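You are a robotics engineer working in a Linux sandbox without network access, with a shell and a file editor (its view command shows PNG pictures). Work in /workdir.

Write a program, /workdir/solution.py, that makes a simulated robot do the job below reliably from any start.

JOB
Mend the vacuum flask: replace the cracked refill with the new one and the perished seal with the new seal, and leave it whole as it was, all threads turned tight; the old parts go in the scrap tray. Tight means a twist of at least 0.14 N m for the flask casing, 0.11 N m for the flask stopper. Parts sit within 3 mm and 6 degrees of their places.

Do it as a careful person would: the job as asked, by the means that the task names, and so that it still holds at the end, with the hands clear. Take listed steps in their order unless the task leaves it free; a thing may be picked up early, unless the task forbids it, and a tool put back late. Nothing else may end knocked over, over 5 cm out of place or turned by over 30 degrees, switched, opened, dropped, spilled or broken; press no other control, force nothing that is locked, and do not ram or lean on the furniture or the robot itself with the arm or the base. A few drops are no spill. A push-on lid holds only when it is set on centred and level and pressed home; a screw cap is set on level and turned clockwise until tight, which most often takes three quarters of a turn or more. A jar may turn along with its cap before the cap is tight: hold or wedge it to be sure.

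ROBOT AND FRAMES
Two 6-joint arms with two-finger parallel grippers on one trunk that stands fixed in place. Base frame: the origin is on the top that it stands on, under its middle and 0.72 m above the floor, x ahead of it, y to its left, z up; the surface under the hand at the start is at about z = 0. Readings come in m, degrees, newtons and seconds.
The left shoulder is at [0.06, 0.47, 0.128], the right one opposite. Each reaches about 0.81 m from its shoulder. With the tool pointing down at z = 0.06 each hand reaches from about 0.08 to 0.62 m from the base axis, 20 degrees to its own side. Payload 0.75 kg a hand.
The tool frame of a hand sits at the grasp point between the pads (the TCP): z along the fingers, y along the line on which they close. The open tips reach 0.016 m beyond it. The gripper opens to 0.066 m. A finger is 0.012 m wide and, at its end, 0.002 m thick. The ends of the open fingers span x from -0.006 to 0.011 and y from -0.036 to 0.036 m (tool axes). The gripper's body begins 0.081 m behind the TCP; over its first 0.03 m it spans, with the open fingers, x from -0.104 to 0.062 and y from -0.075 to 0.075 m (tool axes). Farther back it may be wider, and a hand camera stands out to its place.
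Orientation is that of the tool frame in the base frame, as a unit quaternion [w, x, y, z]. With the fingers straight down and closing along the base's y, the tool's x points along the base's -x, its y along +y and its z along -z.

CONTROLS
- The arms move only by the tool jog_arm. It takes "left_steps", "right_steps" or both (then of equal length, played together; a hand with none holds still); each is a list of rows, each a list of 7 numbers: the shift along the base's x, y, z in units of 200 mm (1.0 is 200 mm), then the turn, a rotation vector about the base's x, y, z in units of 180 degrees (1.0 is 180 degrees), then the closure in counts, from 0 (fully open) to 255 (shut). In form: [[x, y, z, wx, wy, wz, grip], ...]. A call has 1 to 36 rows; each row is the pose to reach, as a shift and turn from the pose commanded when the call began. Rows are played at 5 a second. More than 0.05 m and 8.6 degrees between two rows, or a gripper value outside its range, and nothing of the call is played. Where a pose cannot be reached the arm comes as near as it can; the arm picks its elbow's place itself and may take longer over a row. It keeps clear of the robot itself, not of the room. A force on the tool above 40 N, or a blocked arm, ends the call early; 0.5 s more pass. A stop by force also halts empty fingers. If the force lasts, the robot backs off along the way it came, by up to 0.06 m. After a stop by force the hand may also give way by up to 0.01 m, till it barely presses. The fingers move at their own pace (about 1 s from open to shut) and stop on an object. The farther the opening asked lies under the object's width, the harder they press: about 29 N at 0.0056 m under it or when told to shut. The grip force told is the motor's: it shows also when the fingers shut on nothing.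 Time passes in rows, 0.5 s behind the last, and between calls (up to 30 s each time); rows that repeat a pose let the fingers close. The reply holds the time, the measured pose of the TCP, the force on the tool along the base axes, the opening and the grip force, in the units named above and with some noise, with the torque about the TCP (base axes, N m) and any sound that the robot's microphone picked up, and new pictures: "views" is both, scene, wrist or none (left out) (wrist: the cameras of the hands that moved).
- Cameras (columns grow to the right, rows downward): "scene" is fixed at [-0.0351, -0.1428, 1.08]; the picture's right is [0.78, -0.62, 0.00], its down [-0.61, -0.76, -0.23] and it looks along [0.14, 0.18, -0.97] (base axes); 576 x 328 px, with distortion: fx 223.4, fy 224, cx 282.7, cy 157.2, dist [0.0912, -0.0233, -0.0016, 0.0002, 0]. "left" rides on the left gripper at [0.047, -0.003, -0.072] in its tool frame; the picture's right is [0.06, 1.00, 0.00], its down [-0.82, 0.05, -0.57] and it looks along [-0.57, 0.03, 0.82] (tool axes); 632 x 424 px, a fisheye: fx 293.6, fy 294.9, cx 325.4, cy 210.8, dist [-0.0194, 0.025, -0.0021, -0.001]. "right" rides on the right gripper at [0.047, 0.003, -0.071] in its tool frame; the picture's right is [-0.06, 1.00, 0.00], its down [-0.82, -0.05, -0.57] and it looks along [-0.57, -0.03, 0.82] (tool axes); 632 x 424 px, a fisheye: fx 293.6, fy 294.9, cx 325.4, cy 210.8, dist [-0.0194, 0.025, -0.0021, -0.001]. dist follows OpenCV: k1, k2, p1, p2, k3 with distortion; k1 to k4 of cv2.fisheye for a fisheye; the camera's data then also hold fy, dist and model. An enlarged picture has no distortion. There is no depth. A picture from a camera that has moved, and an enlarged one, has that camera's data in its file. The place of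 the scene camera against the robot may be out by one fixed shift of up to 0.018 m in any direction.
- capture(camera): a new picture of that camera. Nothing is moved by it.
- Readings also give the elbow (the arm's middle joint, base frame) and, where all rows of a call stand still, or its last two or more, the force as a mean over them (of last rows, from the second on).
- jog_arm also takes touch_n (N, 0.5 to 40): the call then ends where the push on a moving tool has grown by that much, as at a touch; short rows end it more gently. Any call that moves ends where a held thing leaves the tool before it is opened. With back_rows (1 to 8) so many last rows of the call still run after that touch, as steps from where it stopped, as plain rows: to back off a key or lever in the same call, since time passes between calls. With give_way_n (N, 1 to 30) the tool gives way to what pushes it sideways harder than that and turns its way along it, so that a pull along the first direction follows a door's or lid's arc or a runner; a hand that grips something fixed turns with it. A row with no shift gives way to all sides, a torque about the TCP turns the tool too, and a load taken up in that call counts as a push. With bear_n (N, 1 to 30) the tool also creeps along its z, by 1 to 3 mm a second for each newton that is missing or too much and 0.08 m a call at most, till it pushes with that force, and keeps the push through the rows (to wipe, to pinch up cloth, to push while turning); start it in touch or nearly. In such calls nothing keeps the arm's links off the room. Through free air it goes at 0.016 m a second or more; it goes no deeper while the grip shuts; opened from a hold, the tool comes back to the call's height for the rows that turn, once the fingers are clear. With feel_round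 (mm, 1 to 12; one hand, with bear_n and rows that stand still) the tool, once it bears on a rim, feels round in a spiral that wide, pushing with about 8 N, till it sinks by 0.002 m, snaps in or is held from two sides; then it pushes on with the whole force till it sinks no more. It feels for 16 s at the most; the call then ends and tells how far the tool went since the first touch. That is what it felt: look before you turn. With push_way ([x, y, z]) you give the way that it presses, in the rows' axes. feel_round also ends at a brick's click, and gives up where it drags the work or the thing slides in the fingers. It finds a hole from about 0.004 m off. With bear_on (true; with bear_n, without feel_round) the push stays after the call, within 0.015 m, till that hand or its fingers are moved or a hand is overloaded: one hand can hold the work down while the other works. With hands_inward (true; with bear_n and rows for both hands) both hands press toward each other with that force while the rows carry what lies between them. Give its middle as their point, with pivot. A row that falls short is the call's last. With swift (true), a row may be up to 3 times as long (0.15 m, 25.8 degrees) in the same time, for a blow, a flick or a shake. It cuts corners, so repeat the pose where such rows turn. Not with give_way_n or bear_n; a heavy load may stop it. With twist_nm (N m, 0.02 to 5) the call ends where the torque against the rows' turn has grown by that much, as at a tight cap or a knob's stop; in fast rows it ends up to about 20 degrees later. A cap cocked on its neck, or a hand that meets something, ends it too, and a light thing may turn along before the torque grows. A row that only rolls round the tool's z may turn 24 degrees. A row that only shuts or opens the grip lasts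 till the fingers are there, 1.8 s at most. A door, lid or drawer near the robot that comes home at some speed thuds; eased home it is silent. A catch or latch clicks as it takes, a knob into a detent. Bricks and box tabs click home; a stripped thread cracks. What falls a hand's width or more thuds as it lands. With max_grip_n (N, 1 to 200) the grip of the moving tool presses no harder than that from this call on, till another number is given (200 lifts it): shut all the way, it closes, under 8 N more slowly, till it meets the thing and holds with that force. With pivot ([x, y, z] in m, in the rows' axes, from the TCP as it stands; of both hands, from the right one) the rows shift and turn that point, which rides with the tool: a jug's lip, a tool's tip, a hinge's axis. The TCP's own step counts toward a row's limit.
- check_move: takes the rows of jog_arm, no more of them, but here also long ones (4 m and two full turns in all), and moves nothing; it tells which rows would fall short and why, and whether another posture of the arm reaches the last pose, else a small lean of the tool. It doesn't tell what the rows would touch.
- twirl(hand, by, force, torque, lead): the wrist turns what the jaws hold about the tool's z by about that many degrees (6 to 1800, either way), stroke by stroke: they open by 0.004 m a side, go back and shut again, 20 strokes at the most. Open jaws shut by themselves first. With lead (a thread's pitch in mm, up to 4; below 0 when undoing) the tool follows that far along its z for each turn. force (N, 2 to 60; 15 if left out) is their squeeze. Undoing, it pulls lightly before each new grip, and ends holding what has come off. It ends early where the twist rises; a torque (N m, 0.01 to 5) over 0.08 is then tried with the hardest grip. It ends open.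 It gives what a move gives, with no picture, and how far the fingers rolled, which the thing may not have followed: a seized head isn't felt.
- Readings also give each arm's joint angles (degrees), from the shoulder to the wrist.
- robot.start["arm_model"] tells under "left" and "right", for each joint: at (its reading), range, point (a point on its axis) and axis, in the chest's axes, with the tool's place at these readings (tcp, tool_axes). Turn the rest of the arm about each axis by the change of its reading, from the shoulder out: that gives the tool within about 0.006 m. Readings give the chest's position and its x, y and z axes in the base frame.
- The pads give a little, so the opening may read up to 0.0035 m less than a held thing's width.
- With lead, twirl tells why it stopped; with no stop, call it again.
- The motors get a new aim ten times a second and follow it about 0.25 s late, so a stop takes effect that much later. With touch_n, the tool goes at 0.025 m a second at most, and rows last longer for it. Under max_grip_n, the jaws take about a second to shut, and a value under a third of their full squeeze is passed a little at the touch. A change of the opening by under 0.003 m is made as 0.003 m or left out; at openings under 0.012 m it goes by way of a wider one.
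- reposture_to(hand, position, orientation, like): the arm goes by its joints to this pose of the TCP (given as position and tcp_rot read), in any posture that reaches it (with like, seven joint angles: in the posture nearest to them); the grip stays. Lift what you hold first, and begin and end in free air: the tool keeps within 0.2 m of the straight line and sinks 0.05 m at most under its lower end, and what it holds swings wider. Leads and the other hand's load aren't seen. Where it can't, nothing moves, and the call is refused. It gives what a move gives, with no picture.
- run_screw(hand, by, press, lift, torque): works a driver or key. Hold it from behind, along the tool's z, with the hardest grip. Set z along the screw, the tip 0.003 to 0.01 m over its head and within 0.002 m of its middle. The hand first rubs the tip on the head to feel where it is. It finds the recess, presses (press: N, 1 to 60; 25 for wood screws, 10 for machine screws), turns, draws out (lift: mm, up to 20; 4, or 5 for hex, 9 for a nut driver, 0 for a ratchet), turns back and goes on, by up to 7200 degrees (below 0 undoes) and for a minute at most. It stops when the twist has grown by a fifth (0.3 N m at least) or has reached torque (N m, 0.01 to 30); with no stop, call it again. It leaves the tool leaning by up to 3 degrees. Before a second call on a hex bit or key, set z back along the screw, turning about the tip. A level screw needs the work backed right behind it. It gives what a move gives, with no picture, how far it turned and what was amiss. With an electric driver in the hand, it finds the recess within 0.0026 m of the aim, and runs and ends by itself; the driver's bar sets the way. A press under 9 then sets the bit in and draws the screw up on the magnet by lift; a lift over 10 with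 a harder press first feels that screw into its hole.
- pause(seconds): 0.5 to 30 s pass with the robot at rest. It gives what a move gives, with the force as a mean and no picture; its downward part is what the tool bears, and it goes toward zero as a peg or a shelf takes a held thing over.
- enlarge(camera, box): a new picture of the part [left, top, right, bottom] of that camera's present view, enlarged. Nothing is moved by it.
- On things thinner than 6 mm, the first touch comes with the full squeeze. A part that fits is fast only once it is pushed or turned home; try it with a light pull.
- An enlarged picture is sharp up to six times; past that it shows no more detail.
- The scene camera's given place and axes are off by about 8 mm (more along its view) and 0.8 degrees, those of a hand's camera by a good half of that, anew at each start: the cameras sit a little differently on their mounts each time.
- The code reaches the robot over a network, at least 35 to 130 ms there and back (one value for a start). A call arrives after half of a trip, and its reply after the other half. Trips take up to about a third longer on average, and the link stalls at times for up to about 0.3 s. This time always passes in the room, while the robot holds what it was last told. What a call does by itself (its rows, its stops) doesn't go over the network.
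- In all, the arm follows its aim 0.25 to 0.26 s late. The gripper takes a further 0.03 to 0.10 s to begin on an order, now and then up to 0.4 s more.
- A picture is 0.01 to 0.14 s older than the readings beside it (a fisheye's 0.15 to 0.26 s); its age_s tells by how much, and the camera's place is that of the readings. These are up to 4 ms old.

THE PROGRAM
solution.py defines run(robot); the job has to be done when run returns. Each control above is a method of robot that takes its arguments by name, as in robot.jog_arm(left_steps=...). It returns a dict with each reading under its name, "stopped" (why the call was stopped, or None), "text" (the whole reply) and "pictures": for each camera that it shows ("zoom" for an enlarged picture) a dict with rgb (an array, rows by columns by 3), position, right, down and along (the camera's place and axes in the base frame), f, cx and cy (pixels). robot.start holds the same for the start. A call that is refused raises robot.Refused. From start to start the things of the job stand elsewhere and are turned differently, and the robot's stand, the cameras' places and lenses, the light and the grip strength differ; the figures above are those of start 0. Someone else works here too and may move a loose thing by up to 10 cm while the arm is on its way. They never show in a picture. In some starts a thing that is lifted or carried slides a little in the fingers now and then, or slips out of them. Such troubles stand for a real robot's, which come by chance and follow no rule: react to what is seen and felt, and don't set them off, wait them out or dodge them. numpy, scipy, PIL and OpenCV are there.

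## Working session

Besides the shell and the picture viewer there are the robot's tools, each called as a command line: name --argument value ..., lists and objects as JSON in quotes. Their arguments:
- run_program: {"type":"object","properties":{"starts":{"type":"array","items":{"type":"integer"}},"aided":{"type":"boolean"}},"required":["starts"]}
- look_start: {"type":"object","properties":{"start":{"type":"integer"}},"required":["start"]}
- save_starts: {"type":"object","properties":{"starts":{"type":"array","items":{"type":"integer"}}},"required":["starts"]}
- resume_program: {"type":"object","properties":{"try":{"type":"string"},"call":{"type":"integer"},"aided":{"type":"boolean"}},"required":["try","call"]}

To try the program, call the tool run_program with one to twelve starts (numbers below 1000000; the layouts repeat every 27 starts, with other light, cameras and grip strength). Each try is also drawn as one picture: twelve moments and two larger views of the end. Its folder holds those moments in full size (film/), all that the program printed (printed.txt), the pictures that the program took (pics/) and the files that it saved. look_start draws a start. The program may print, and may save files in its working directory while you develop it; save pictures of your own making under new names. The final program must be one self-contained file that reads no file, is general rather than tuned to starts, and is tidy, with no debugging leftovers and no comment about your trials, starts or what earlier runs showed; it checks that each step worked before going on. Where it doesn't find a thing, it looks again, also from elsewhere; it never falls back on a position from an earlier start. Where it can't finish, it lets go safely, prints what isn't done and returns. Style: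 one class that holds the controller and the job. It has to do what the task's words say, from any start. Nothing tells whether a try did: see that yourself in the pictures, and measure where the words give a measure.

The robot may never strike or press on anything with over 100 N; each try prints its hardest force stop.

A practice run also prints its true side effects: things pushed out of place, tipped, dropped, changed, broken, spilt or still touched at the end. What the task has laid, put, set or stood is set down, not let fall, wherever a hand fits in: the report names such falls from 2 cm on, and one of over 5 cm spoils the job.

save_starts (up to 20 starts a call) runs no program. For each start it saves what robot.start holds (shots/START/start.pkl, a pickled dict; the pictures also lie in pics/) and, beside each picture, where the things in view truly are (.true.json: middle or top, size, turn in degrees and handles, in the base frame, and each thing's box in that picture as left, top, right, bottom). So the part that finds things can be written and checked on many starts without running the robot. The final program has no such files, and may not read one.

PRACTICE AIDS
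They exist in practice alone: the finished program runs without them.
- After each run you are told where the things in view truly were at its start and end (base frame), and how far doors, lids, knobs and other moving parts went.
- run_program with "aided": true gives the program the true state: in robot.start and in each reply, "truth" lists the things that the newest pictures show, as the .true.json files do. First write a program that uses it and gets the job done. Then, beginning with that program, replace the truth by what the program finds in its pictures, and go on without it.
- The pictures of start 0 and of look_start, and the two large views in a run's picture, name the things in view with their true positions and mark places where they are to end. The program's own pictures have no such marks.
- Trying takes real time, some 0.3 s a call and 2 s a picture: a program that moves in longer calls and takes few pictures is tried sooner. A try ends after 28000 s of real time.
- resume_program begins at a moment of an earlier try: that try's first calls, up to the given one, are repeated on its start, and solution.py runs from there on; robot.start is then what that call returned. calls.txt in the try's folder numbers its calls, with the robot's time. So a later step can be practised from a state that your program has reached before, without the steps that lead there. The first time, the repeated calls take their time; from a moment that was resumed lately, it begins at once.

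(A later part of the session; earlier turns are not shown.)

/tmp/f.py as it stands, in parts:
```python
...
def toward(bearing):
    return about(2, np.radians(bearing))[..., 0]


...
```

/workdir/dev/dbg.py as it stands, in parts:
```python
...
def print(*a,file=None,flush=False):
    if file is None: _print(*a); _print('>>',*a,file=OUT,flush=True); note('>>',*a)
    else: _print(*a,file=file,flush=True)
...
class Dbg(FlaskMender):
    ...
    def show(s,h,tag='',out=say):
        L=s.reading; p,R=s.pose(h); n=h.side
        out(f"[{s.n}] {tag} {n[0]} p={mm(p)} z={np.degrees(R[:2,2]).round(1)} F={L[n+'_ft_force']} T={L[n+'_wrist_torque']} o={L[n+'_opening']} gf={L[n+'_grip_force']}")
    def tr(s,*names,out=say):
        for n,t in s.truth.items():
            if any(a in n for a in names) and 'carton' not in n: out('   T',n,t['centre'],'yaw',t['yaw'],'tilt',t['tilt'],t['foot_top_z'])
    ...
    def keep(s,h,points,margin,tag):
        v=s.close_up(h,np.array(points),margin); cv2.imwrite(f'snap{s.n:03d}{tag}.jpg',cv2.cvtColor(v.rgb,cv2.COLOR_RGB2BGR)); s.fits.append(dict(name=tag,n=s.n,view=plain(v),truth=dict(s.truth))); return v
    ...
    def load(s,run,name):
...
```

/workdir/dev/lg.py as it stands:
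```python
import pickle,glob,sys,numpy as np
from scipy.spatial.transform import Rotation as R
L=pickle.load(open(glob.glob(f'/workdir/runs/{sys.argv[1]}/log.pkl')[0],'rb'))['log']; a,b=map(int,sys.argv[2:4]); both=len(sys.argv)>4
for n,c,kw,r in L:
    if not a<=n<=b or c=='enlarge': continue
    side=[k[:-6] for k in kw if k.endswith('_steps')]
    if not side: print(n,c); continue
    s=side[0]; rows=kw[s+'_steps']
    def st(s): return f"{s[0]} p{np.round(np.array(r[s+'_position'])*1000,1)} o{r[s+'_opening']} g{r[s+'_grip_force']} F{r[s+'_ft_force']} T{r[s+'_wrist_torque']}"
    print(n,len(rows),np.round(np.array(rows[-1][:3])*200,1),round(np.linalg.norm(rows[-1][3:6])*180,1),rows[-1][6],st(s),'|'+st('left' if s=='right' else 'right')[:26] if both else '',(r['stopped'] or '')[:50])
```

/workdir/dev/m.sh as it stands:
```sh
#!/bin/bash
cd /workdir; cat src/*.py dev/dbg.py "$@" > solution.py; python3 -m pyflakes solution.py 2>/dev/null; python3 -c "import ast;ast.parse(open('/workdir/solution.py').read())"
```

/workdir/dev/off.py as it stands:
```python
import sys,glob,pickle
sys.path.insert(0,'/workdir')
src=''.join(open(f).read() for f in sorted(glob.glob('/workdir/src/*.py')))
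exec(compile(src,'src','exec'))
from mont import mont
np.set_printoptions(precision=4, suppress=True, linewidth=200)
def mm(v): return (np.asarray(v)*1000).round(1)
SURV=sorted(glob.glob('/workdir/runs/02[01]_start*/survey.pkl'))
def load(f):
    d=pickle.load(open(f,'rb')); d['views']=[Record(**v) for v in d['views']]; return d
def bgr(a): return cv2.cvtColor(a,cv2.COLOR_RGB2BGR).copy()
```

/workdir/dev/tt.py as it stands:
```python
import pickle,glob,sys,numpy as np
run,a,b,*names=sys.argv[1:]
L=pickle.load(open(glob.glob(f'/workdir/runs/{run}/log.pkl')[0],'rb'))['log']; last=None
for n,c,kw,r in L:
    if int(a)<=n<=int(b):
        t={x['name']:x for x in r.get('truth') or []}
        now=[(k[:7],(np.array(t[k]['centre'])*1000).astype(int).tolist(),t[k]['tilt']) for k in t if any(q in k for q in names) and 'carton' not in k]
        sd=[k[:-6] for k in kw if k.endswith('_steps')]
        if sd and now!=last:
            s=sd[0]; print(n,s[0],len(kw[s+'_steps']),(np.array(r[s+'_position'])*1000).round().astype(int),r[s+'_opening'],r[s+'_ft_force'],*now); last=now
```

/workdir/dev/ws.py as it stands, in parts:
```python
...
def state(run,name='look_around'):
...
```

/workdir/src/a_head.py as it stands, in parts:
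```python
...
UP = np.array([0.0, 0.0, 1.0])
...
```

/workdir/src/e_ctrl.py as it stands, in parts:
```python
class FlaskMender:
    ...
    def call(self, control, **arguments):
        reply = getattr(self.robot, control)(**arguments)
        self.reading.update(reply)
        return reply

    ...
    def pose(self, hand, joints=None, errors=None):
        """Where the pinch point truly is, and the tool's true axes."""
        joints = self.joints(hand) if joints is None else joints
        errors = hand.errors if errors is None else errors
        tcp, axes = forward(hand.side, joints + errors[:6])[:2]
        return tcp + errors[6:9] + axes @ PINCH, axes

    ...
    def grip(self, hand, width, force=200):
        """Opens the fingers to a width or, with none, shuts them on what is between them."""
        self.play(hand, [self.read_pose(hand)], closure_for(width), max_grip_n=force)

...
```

View /workdir/runs/065_start411/film.png

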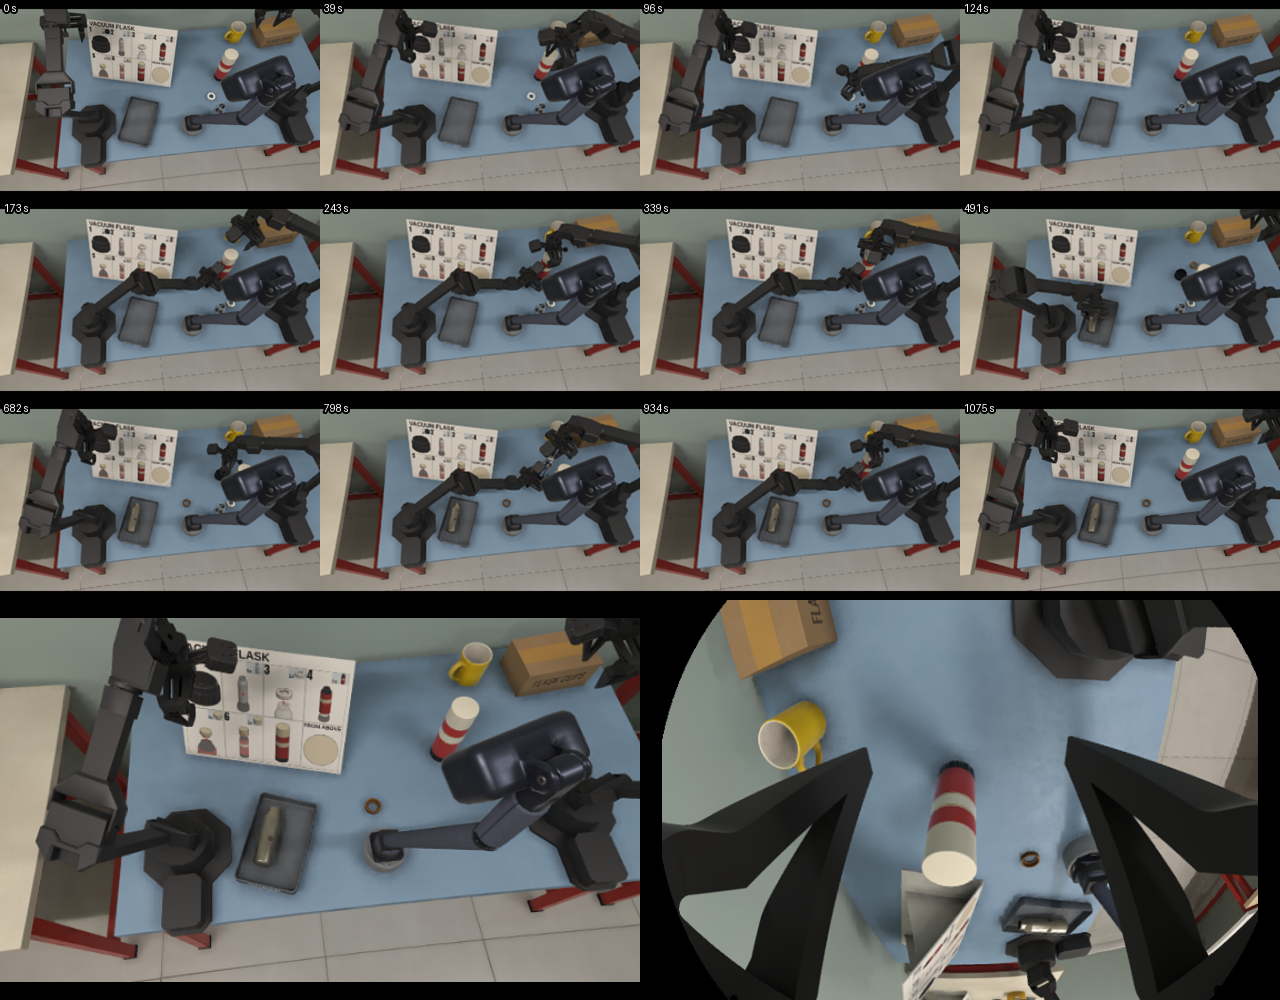

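```bash
cd /workdir; python3 dev/lg.py 065_start411 462 487 | cut -c1-140; python3 dev/tt.py 065_start411 455 487 "perished seal" | cut -c1-140; grep -n "\[4[5-8][0-9]\]" runs/065_start411/more.txt | cut -c1-200
```

```text
462 1 [-0.6  0.8 -7.2] 0.5 255 l p[ 27.1 230.   55.7] o0.0095 g16.2 F[-0.2, -1.5, 1.0] T[0.07, -0.07, 0.0]  
463 1 [ 2.3 -2.1 -3.6] 0.5 255 l p[ 28.4 228.8  52. ] o0.0095 g15.9 F[-0.5, 0.4, 2.0] T[0.09, -0.01, -0.01]  
464 1 [-0.9  1.  -4.7] 0.6 255 l p[ 28.8 228.8  47.5] o0.0095 g16.2 F[1.2, 0.0, 2.4] T[0.09, 0.06, 0.01]  
465 1 [-0.5 -0.2 -4. ] 0.2 255 l p[ 28.3 229.3  42.7] o0.0095 g16.3 F[-0.5, -0.7, 2.1] T[0.11, 0.03, -0.02]  
466 1 [ 0.6 -0.9 -3.9] 0.8 255 l p[ 29.1 228.4  39.3] o0.0095 g16.3 F[-0.6, -0.3, 2.6] T[0.12, -0.03, -0.04]  
467 1 [-1.2  0.2 -4. ] 0.2 255 l p[ 28.3 228.4  34.6] o0.0095 g16.3 F[0.0, -0.3, 2.1] T[0.12, -0.02, -0.04]  
468 1 [ 0.9 -0.  -4. ] 0.2 255 l p[ 28.3 227.6  31.6] o0.0095 g15.3 F[0.4, -1.3, 1.1] T[0.1, -0.02, -0.04]  
469 1 [ 1.   0.8 -4. ] 0.2 255 l p[ 28.5 228.1  27.3] o0.0095 g15.7 F[-0.1, 0.8, 5.5] T[0.13, -0.12, -0.01]  
470 1 [ 0.8  0.2 -4. ] 0.2 255 l p[ 28.6 227.9  27. ] o0.0095 g16.0 F[0.8, 5.3, 25.4] T[0.18, -0.11, 0.03]  
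471 2 [-1.4 -0.8  6.5] 0.3 255 l p[ 28.5 228.4  27.2] o0.0095 g16.3 F[-0.7, -2.1, 1.7] T[-0.28, -0.02, -0.02]  
472 2 [0. 0. 0.] 0.0 170 l p[ 28.4 229.2  27.6] o0.0217 g0.2 F[0.4, -1.4, 0.9] T[-0.09, 0.03, 0.01]  
473 2 [-0.6  0.2 15.4] 0.3 170 l p[ 28.4 234.4  37.5] o0.0217 g0.0 F[-1.1, -0.7, -4.5] T[-0.07, 0.0, 0.0]  
474 3 [-1.2 -4.8 20.9] 1.3 170 l p[ 27.3 229.6  58.1] o0.0217 g0.0 F[0.0, -0.1, -3.7] T[-0.13, 0.01, 0.03]  
475 2 [0. 0. 0.] 0.0 0 l p[ 27.8 229.1  60. ] o0.0657 g0.1 F[-0.6, 0.8, -2.0] T[-0.1, 0.02, 0.0]  
476 30 [ 113.5 -115.   276.3] 165.7 0 l p[139.1 109.2 335.8] o0.0657 g0.1 F[-2.1, 3.8, -3.7] T[0.09, 0.05, -0.04]  
477 pause
478 capture
479 4 [ 1.2 41.1 -0.2] 15.5 0 l p[142.5 149.5 337.1] o0.0657 g0.1 F[-1.6, 3.2, -4.3] T[-0.1, 0.03, -0.01]  
480 pause
481 capture
482 10 [-91.9  89.9  -1.1] 70.1 0 l p[ 51.6 236.1 337. ] o0.0657 g0.1 F[0.5, -4.0, 2.4] T[-0.11, -0.06, 0.04]  
483 pause
484 capture
485 12 [85.2 30.7 -1.9] 70.0 0 l p[135.3 267.3 335.7] o0.0657 g0.1 F[1.5, -2.6, 2.5] T[0.0, 0.04, -0.04]  
486 pause
487 capture
455 l 1 [207 -69  25] 0.0217 [-0.1, 1.5, 0.7] ('perishe', [218, -84, 6], 0)
456 l 2 [207 -68  25] 0.0099 [0.8, -0.6, 6.9] ('perishe', [218, -83, 6], 0)
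457 l 4 [207 -68  36] 0.0099 [0.4, -0.5, -2.3] ('perishe', [218, -83, 18], 0)
458 l 1 [207 -68  46] 0.0095 [2.7, -10.1, -0.8] ('perishe', [218, -84, 27], 0)
459 l 24 [ 28 225  98] 0.0095 [-0.3, -0.1, 2.1] ('perishe', [47, 212, 82], 3)
460 l 2 [ 28 227  62] 0.0095 [-0.3, -0.5, 2.8] ('perishe', [46, 215, 45], 0)
461 l 1 [ 28 229  60] 0.0095 [-0.1, -4.0, -0.3] ('perishe', [46, 217, 42], 0)
462 l 1 [ 27 230  56] 0.0095 [-0.2, -1.5, 1.0] ('perishe', [45, 218, 38], 1)
463 l 1 [ 28 229  52] 0.0095 [-0.5, 0.4, 2.0] ('perishe', [46, 217, 35], 1)
464 l 1 [ 29 229  48] 0.0095 [1.2, 0.0, 2.4] ('perishe', [46, 217, 30], 0)
465 l 1 [ 28 229  43] 0.0095 [-0.5, -0.7, 2.1] ('perishe', [45, 217, 26], 1)
466 l 1 [ 29 228  39] 0.0095 [-0.6, -0.3, 2.6] ('perishe', [46, 217, 22], 1)
467 l 1 [ 28 228  35] 0.0095 [0.0, -0.3, 2.1] ('perishe', [45, 217, 17], 1)
468 l 1 [ 28 228  32] 0.0095 [0.4, -1.3, 1.1] ('perishe', [45, 216, 14], 1)
469 l 1 [ 28 228  27] 0.0095 [-0.1, 0.8, 5.5] ('perishe', [45, 216, 10], 0)
471 l 2 [ 28 228  27] 0.0095 [-0.7, -2.1, 1.7] ('perishe', [45, 217, 10], 0)
472 l 2 [ 28 229  28] 0.0217 [0.4, -1.4, 0.9] ('perishe', [51, 216, 10], 0)
473 l 2 [ 28 234  38] 0.0217 [-1.1, -0.7, -4.5] ('perishe', [51, 221, 20], 1)
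474 l 3 [ 27 230  58] 0.0217 [0.0, -0.1, -3.7] ('perishe', [51, 216, 41], 0)
475 l 2 [ 28 229  60] 0.0657 [-0.6, 0.8, -2.0] ('perishe', [72, 209, 42], 0)
476 l 30 [139 109 336] 0.0657 [-2.1, 3.8, -3.7] ('perishe', [100, 104, 318], 15)
479 l 4 [142 150 337] 0.0657 [-1.6, 3.2, -4.3] ('perishe', [119, 29, 21], 133)
482 l 10 [ 52 236 337] 0.0657 [0.5, -4.0, 2.4]
138:[456] grip l p=[197.5 -67.8   6.3] z=[0.  0.5] F=[0.8, -0.6, 6.9] T=[0.18, 0.03, -0.02] o=0.0099 gf=16.4
139:   [458] route left gap 10 to [ 26.5 229.   60.4]
140:[471] pushed True off [-0.5  0.  13.6] l p=[ 26.  229.1  12.1] z=[-0.1 -0.1] F=[-0.7, -2.1, 1.7] T=[-0.28, -0.02, -0.02] o=0.0095 gf=16.3
141:   ~~ [474] perished seal moved [0.051, 0.221, 0.02] [0.051, 0.216, 0.041] tilt 0
142:   ~~ [475] perished seal moved [0.051, 0.216, 0.041] [0.072, 0.209, 0.042] tilt 0
143:   ~~ [476] perished seal moved [0.072, 0.209, 0.042] [0.1, 0.104, 0.318] tilt 15
144:   ~~ [479] perished seal moved [0.101, 0.103, 0.319] [0.119, 0.029, 0.021] tilt 133
145:   !! [479] jog_arm ['heard: thud, thud']
146:   [487] tray merit 0.34 err [0.5 3.5] 2.0
156:   [487] route right gap 2 to [ 250.1 -201.2   65.9]
157:   [488] route right gap 2 to [ 250.1 -201.2   65.9]
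```

```bash
cd /workdir; grep -n "\[4[0-4][0-9]\]" runs/065_start425/more.txt | cut -c1-200; python3 dev/lg.py 065_start425 385 412 | cut -c1-140; python3 dev/tt.py 065_start425 380 440 "perished seal" "cracked refill" | cut -c1-140 | head -30
```

```text
118:[404] pushed True off [-0.4 -0.7 32.8] r p=[ -25.6 -263.    30.2] z=[ 0.4 -0. ] F=[2.1, -0.3, 0.6] T=[0.1, 0.1, 0.03] o=0.0096 gf=19.7
119:[407] pushed True off [ 0.1 -2.1 28.2] r p=[ -25.1 -264.4   25.6] z=[ 0.4 -0.6] F=[0.5, 1.1, 2.3] T=[0.0, 0.11, -0.02] o=0.01 gf=16.0
120:   [411] load r sees OLD_SEAL 0.24 0.24 off [-0.9 -0.3 -0.3] tilt [1.6 1.5] was [-0.2  0.5]
121:   [413] slid? OLD_SEAL best 0.84 0.84 1.67 off [-1.9 -2.8 -1.1] swing 19
122:   [425] tray merit 0.39 err [ -7.  -10.5] 0.0
138:   [425] at lay_in_tray < scrap_old_seal
139:[425]  l p=[221.6 390.6 331.6] z=[-0.9 -2. ] F=[0.0, -0.1, 0.0] T=[0.0, 0.04, 0.0] o=0.0656 gf=0.0
140:[425]  r p=[ 138.8 -272.6  322.2] z=[-1.4 -0.7] F=[1.2, 3.3, 2.6] T=[-0.12, 0.06, -0.01] o=0.01 gf=16.7
148:   [428] route right gap 10 to [  -1.9 -281.1   61.3]
149:[442] pushed True off [-1.2  1.8  8.7] r p=[  -3.1 -279.3    8.1] z=[-12.4 -14.5] F=[-0.6, 2.3, 4.9] T=[0.12, -0.04, -0.04] o=0.01 gf=16.2
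385 4 [ -0.2  -0.2 -12.9] 0.4 170 r p[142.2  87.1  33.5] o0.0224 g0.1 F[-1.3, -3.8, 0.6] T[0.1, 0.01, -0.03]  
386 2 [-1.2  2.6 -4.1] 0.8 170 r p[140.5  89.6  30.6] o0.0224 g0.0 F[-0.9, -2.8, -0.2] T[-0.11, 0.01, 0.04]  
387 3 [ 2.3 -0.2 -8.4] 0.7 170 r p[142.3  91.1  23.9] o0.0224 g0.1 F[-0.1, 1.7, 2.5] T[-0.12, 0.05, 0.04]  
388 1 [-1.7 -2.5 -1.8] 0.9 170 r p[141.1  87.1  19.4] o0.0224 g0.0 F[-0.6, -5.3, 0.7] T[0.11, -0.07, 0.0]  
389 1 [1.  4.9 5.6] 1.1 170 r p[140.9  89.1  21.1] o0.0224 g0.1 F[-1.4, -7.8, -0.3] T[0.07, -0.04, 0.01]  
390 1 [2.1 2.1 5.8] 1.2 170 r p[142.6  91.6  22.1] o0.0224 g0.0 F[0.3, 3.6, -0.6] T[-0.12, 0.07, 0.01]  
391 1 [-1.6 -5.1 -1.7] 1.3 170 r p[142.5  88.9  19.7] o0.0224 g0.1 F[1.0, 6.2, -0.7] T[0.17, -0.02, 0.02]  
392 1 [-0.7  3.1  5.3] 0.9 170 r p[141.4  89.6  23.8] o0.0224 g0.0 F[-0.3, -3.9, -1.5] T[0.15, -0.09, -0.02]  
393 1 [ 0.3 -1.4 -4.4] 0.2 170 r p[141.   90.   21.3] o0.0224 g0.0 F[1.6, 7.9, 0.4] T[-0.11, 0.05, -0.02]  
394 2 [0. 0. 0.] 0.0 255 r p[140.9  89.5  21.4] o0.0096 g12.8 F[1.2, 8.1, 2.1] T[-0.16, 0.04, 0.01]  
395 3 [ 0.3  1.  22.9] 0.3 255 r p[141.1  88.2  32.8] o0.0096 g12.6 F[-0.1, 0.1, -2.5] T[0.14, -0.01, -0.01]  
396 1 [-0.2 -0.   5.8] 0.9 255 r p[141.3  90.4  40.7] o0.0096 g12.6 F[1.8, 7.1, -0.7] T[-0.04, 0.04, -0.03]  
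397 28 [-168.  -339.7   35.6] 99.5 255 r p[ -24.8 -246.9  100. ] o0.0096 g20.1 F[0.2, 0.8, 2.4] T[-0.06, -0.08, 0.04]  
398 2 [ -2.3  -2.5 -38.9] 2.3 255 r p[ -26.3 -248.3   61.9] o0.0096 g20.1 F[0.6, 0.5, 1.2] T[-0.14, 0.0, -0.03]  
399 1 [-0.9 -1.1 -4. ] 0.5 255 r p[ -27.6 -248.6   58.4] o0.0096 g20.0 F[0.0, 0.2, 2.6] T[-0.15, -0.04, -0.01]  
400 1 [ 0.3 -0.8 -4.1] 0.3 255 r p[ -27.1 -249.8   54.5] o0.0096 g19.7 F[-0.5, 0.9, 2.8] T[-0.15, -0.07, -0.05]  
401 1 [-0.4  0.4 -4. ] 0.3 255 r p[ -26.9 -249.5   50.9] o0.0096 g20.1 F[1.9, 0.5, 6.4] T[-0.24, -0.04, 0.0]  
402 1 [-0.8 -0.  -4.1] 0.3 255 r p[ -26.7 -248.7   48.4] o0.0096 g19.1 F[2.1, 0.0, 12.8] T[-0.36, 0.03, 0.05]  
403 1 [-1.2 -0.9 -4.1] 0.6 255 r p[ -27.1 -248.    47.2] o0.0096 g19.5 F[4.9, -0.4, 20.4] T[-0.52, 0.05, 0.11]  
404 2 [1.6 0.7 6.5] 0.4 255 r p[ -28.2 -250.1   46.8] o0.0096 g19.7 F[2.1, -0.3, 0.6] T[0.1, 0.1, 0.03]  
405 1 [ 1.8 -2.7 -9.3] 1.2 255 r p[ -28.5 -249.4   43. ] o0.01 g16.2 F[1.1, 1.4, 15.4] T[-0.39, 0.11, -0.01]  
406 1 [ 0.   0.  -2.5] 0.0 255 r p[ -28.2 -249.    42.3] o0.01 g15.7 F[3.1, -2.1, 22.4] T[-0.62, 0.11, 0.02]  
407 2 [-1.4  2.2  9.4] 1.0 255 r p[ -27.7 -251.3   42.1] o0.01 g16.0 F[0.5, 1.1, 2.3] T[0.0, 0.11, -0.02]  
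408 3 [ 0.6  0.1 22.1] 0.3 255 r p[ -26.6 -254.4   60.9] o0.01 g16.0 F[-0.3, 0.0, -2.7] T[0.13, 0.04, 0.01]  
409 3 [ 0.8  3.5 25.4] 0.8 255 r p[ -27.  -251.    85.6] o0.01 g16.7 F[-1.2, 0.4, -3.8] T[0.1, 0.08, -0.01]  
410 pause
412 pause
380 r 1 [142  89  43] 0.0656 [-0.5, 0.1, 0.3] ('cracked', [26, -226, 28], 90) ('perishe', [133, 72, 6], 0)
394 r 2 [141  90  21] 0.0096 [1.2, 8.1, 2.1] ('cracked', [26, -226, 28], 90) ('perishe', [132, 73, 6], 0)
395 r 3 [141  88  33] 0.0096 [-0.1, 0.1, -2.5] ('cracked', [26, -226, 28], 90) ('perishe', [132, 72, 18], 1)
396 r 1 [141  90  41] 0.0096 [1.8, 7.1, -0.7] ('cracked', [26, -226, 28], 90) ('perishe', [133, 74, 25], 0)
397 r 28 [ -25 -247  100] 0.0096 [0.2, 0.8, 2.4] ('cracked', [26, -226, 28], 90) ('perishe', [-14, -270, 83], 3)
398 r 2 [ -26 -248   62] 0.0096 [0.6, 0.5, 1.2] ('cracked', [26, -226, 28], 90) ('perishe', [-13, -272, 45], 1)
399 r 1 [ -28 -249   58] 0.0096 [0.0, 0.2, 2.6] ('cracked', [26, -226, 28], 90) ('perishe', [-14, -272, 42], 1)
400 r 1 [ -27 -250   54] 0.0096 [-0.5, 0.9, 2.8] ('cracked', [26, -226, 28], 90) ('perishe', [-13, -273, 38], 0)
401 r 1 [ -27 -250   51] 0.0096 [1.9, 0.5, 6.4] ('cracked', [26, -226, 28], 90) ('perishe', [-13, -273, 35], 4)
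402 r 1 [ -27 -249   48] 0.0096 [2.1, 0.0, 12.8] ('cracked', [26, -226, 28], 90) ('perishe', [-13, -273, 34], 11)
403 r 1 [ -27 -248   47] 0.0096 [4.9, -0.4, 20.4] ('cracked', [26, -226, 28], 90) ('perishe', [-13, -272, 33], 13)
404 r 2 [ -28 -250   47] 0.0096 [2.1, -0.3, 0.6] ('cracked', [24, -228, 28], 90) ('perishe', [-14, -275, 33], 14)
405 r 1 [ -28 -249   43] 0.01 [1.1, 1.4, 15.4] ('cracked', [24, -228, 28], 90) ('perishe', [-14, -274, 31], 23)
406 r 1 [ -28 -249   42] 0.01 [3.1, -2.1, 22.4] ('cracked', [24, -228, 28], 90) ('perishe', [-14, -273, 30], 24)
407 r 2 [ -28 -251   42] 0.01 [0.5, 1.1, 2.3] ('cracked', [24, -230, 28], 90) ('perishe', [-14, -276, 30], 24)
408 r 3 [ -27 -254   61] 0.01 [-0.3, 0.0, -2.7] ('cracked', [24, -230, 28], 90) ('perishe', [-14, -280, 49], 24)
409 r 3 [ -27 -251   86] 0.01 [-1.2, 0.4, -3.8] ('cracked', [24, -230, 28], 90) ('perishe', [-15, -276, 73], 24)
414 r 19 [ 140 -103  337] 0.01 [-1.2, -3.9, -3.8] ('cracked', [24, -230, 28], 90) ('perishe', [154, -110, 324], 8)
417 r 4 [ 144 -140  339] 0.01 [-0.8, -3.5, -3.9] ('cracked', [24, -230, 28], 90) ('perishe', [158, -151, 327], 23)
420 r 10 [  54 -224  338] 0.01 [0.2, 3.6, 3.5] ('cracked', [24, -230, 28], 90) ('perishe', [53, -248, 327], 28)
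423 r 12 [ 144 -264  339] 0.01 [0.9, 2.9, 1.3] ('cracked', [24, -230, 28], 90) ('perishe', [156, -273, 327], 23)
427 l 2 [220 389 348] 0.0656 [-0.4, 0.5, 0.8] ('cracked', [24, -230, 28], 90) ('perishe', [156, -274, 327], 23)
428 l 2 [220 389 348] 0.0656 [0.4, -1.0, 0.5] ('cracked', [24, -230, 28], 90) ('perishe', [156, -274, 326], 23)
429 r 23 [   6 -272   76] 0.01 [0.2, 1.0, 1.6] ('cracked', [24, -230, 28], 90) ('perishe', [-7, -270, 67], 8)
430 r 1 [   4 -267   59] 0.01 [0.7, 1.1, 1.5] ('cracked', [24, -230, 28], 90) ('perishe', [-8, -266, 49], 9)
431 r 1 [   2 -268   55] 0.01 [0.8, 1.1, 2.6] ('cracked', [24, -230, 28], 90) ('perishe', [-9, -266, 46], 8)
432 r 1 [   3 -268   51] 0.01 [-0.7, 1.0, 2.0] ('cracked', [24, -230, 28], 90) ('perishe', [-9, -267, 42], 8)
433 r 1 [   3 -267   47] 0.01 [-0.1, 1.1, 2.5] ('cracked', [24, -230, 28], 90) ('perishe', [-8, -265, 38], 8)
434 r 1 [   3 -269   43] 0.01 [-0.4, 0.4, 2.8] ('cracked', [24, -230, 28], 90) ('perishe', [-9, -268, 33], 8)
435 r 1 [   3 -268   39] 0.01 [0.4, 1.5, 2.0] ('cracked', [24, -230, 28], 90) ('perishe', [-9, -267, 30], 8)
```

```bash
cd /workdir/dev; cat > x21.py <<'EOF'
from ws import *
for d in sorted(glob.glob('/workdir/runs/06[135]_start*')+glob.glob('/workdir/runs/058_start*')):
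    run=d.split('/')[-1]
    try: s=state(run,'scrap_old_seal')
    except Exception as e: continue
    T=s.truth; t=T['scrap tray']; c=np.array(t['centre'])*[1,1,0]; u=toward(s.tray.bearing+90)*s.tray_side if hasattr(s,'tray_side') else toward(s.tray.bearing+90)*s.work.side; v=toward(s.tray.bearing)
    s0=state(run,'look_around')
    f=lambda p:(round((np.array(p)-c)@u*1000),round((np.array(p)-c)@v*1000))
    print(run,'first',f(s0.tray.place),'used',f(s.tray.place),'db',round((s.tray.bearing-t['yaw'])%180-90),'refill',f(T['cracked refill']['centre']),'seal',f(T['perished seal']['centre']),round(s.tray.merit,2))
print(t)
EOF
python3 x21.py; cat > t_stuck.py <<'EOF'
def main(s):
    s.load('065_start411','scrap_old_refill'); s.n=474; h=s.holder; h.closure=170
    s.call('pause',seconds=0.5); p=s.pose(h)[0]
    s.keep(h,[p,p-0.04*UP],0.035,'a'); s.tr('perished')
    s.grip(h,0,15); s.show(h); s.keep(h,[p,p-0.04*UP],0.035,'b'); s.tr('perished')
    s.grip(h,0.022); s.show(h); s.keep(h,[p,p-0.04*UP],0.035,'c'); s.tr('perished')
EOF
cd ..; dev/m.sh dev/t_stuck.py
```

```text
058_start1 first (-1, 11) used (-6, 11) db 4 refill (18, 11) seal (-45, 8) 0.36
058_start13 first (7, 8) used (2, 8) db 3 refill (22, 8) seal (-36, 10) 0.39
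058_start21 first (5, -6) used (4, -4) db -2 refill (11, -5) seal (-37, -6) 0.37
058_start22 first (0, -5) used (-2, -4) db 0 refill (8, -4) seal (-37, -4) 0.33
058_start23 first (-4, -6) used (-4, -6) db -2 refill (17, -6) seal (-47, -4) 0.32
058_start25 first (4, 3) used (1, 6) db 0 refill (21, 6) seal (-35, 7) 0.4
058_start26 first (-6, -6) used (-9, -1) db 2 refill (16, 3) seal (-45, -1) 0.37
061_start13 first (8, 9) used (-2, 6) db 0 refill (23, 5) seal (-39, 5) 0.39
061_start14 first (4, 1) used (-2, 4) db 3 refill (19, -2) seal (-42, 2) 0.26
061_start24 first (-3, 0) used (-7, 3) db -1 refill (11, 3) seal (-51, 4) 0.27
063_start20 first (-2, 0) used (-9, -4) db 0 refill (12, -1) seal (-46, 1) 0.25
063_start22 first (0, -9) used (2, -7) db 0 refill (19, -3) seal (-41, -1) 0.33
063_start405 first (1, 9) used (-8, -1) db 1 refill (14, 3) seal (-47, 3) 0.33
063_start407 first (-4, 4) used (-4, 4) db 1 refill (21, 1) seal (-41, 1) 0.34
063_start408 first (-3, 0) used (12, 2) db 0 refill (18, 7) seal (-36, 3) 0.31
063_start409 first (9, 4) used (9, 4) db 1 refill (25, 4) seal (-29, 8) 0.56
063_start410 first (5, 9) used (-1, 11) db 3 refill (21, 8) seal (-40, 10) 0.37
063_start412 first (4, 1) used (-2, -1) db 0 refill (17, -2) seal (-36, -4) 0.33
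063_start413 first (6, -3) used (-4, -4) db -4 refill (17, -7) seal (-45, -5) 0.29
063_start9 first (-5, -1) used (-5, -6) db 1 refill (14, -1) seal (-40, -4) 0.34
065_start411 first (-3, -4) used (3, -1) db 2 refill (23, 5) seal (-193, 133) 0.34
065_start415 first (-11, -3) used (-13, -3) db 4 refill (13, 1) seal (-46, -3) 0.31
065_start416 first (0, -3) used (-4, 7) db 1 refill (22, 9) seal (-42, 8) 0.35
065_start417 first (-5, 11) used (0, 11) db 4 refill (37, 4) seal (-33, 5) 0.35
065_start420 first (-1, 7) used (1, 5) db 5 refill (20, 4) seal (-36, 0) 0.34
065_start421 first (-3, 8) used (3, 10) db 0 refill (26, 4) seal (-35, 3) 0.34
065_start422 first (6, 8) used (8, 7) db 1 refill (40, 2) seal (-31, 2) 0.36
065_start423 first (4, -11) used (9, -12) db 1 refill (14, -1) seal (-42, 2) 0.34
065_start424 first (-1, 11) used (-8, 16) db 0 refill (22, 7) seal (-39, 7) 0.35
065_start425 first (-7, -4) used (-13, 1) db 0 refill (6, 4) seal (-45, 2) 0.39
{'name': 'scrap tray', 'centre': [0.017, -0.232, 0.015], 'size': [0.15, 0.23, 0.03], 'yaw': 51.0, 'tilt': 0, 'foot_top_z': [0.0, 0.03]}
```

resume_program --try "065_start411" --call 474 --aided true

```text
start 411: the program ran to its end; ended at 655 s after 9 calls; force stops 0; side effects: vac seal old is still touched; picture: runs/066_start411/film.png
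truly, at the start (base frame, m): flask foot middle [0.261, -0.201, 0.018], turned -80.0 degrees; new refill middle [0.036, -0.119, 0.073], turned 7.0 degrees; new seal middle [0.146, -0.128, 0.006], turned 79.0 degrees; flask casing middle [0.261, -0.201, 0.103], turned -80.0 degrees; flask cup middle [0.261, -0.201, 0.179], turned -80.0 degrees; scrap tray top [0.052, 0.253, 0.004], turned -110.0 degrees; leaflet middle [0.371, 0.253, 0.133], turned -105.0 degrees; mug middle [0.5, -0.32, 0.048], turned 110.0 degrees; carton of flask cups middle [0.49, -0.55, 0.045], turned -85.0 degrees
truly, at the end (base frame, m): flask foot middle [0.263, -0.202, 0.018], turned -84.0 degrees; new refill middle [0.036, -0.119, 0.073], turned 7.0 degrees; new seal middle [0.097, -0.217, 0.006], turned -154.0 degrees; flask casing middle [0.186, -0.252, 0.079], turned -148.0 degrees; flask cup middle [0.186, -0.252, 0.155], turned -148.0 degrees; cracked refill middle [0.064, 0.274, 0.028], turned -107.0 degrees; perished seal middle [0.051, 0.214, 0.043], turned -137.0 degrees; scrap tray top [0.052, 0.254, 0.004], turned -110.0 degrees; scrap tray middle [0.052, 0.254, 0.015], turned -110.0 degrees; leaflet middle [0.371, 0.253, 0.133], turned -105.0 degrees; mug middle [0.5, -0.32, 0.048], turned 110.0 degrees; carton of flask cups middle [0.49, -0.55, 0.045], turned -85.0 degrees
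```

```bash
cd /workdir; ls; ls runs | tail -20; cat runs/066_start411/out.txt | tail -40; cat dev/t_stuck.py; ls runs/066_start411
```

```text
dev
layouts.pkl
look.sh
mont.py
out.txt
pics
runs
shots
solution.py
src
src_v1
src_v2
src_v3
src_v4
src_v5
src_v6
src_v7
start0
t1.py
t10.py
t2.py
t3.py
t4.py
t5.py
t6.py
t7.py
t8.py
t9.py
tools_sum.py
v
063_start405
063_start407
063_start408
063_start409
063_start410
063_start412
063_start413
063_start9
064_start20
065_start411
065_start415
065_start416
065_start417
065_start420
065_start421
065_start422
065_start423
065_start424
065_start425
066_start411
   ~~ [477] perished seal moved [0.32, -0.292, 0.006] [0.051, 0.216, 0.042] tilt 0
   T perished seal [0.051, 0.216, 0.042] yaw -137.0 tilt 0 [0.035, 0.048]
[478]  l p=[ 26.  228.7  43.6] z=[-0.4  0.1] F=[-0.3, -0.4, 0.7] T=[-0.05, 0.0, 0.01] o=0.0095 gf=18.5
   T perished seal [0.046, 0.217, 0.042] yaw -138.0 tilt 0 [0.036, 0.048]
[481]  l p=[ 26.3 228.2  44.1] z=[-0.5  0.1] F=[-0.6, -1.6, -2.6] T=[-0.06, 0.02, -0.01] o=0.0217 gf=0.0
   T perished seal [0.051, 0.215, 0.043] yaw -137.0 tilt 1 [0.036, 0.049]
|  | calls 483 t 655.0
def main(s):
    s.load('065_start411','scrap_old_refill'); s.n=474; h=s.holder; h.closure=170
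    s.call('pause',seconds=0.5); p=s.pose(h)[0]
    s.keep(h,[p,p-0.04*UP],0.035,'a'); s.tr('perished')
    s.grip(h,0,15); s.show(h); s.keep(h,[p,p-0.04*UP],0.035,'b'); s.tr('perished')
    s.grip(h,0.022); s.show(h); s.keep(h,[p,p-0.04*UP],0.035,'c'); s.tr('perished')
calls.txt
film
film.png
log.pkl
more.txt
out.txt
pics
printed.txt
snap477a.jpg
snap480b.jpg
snap483c.jpg
solution.py
```

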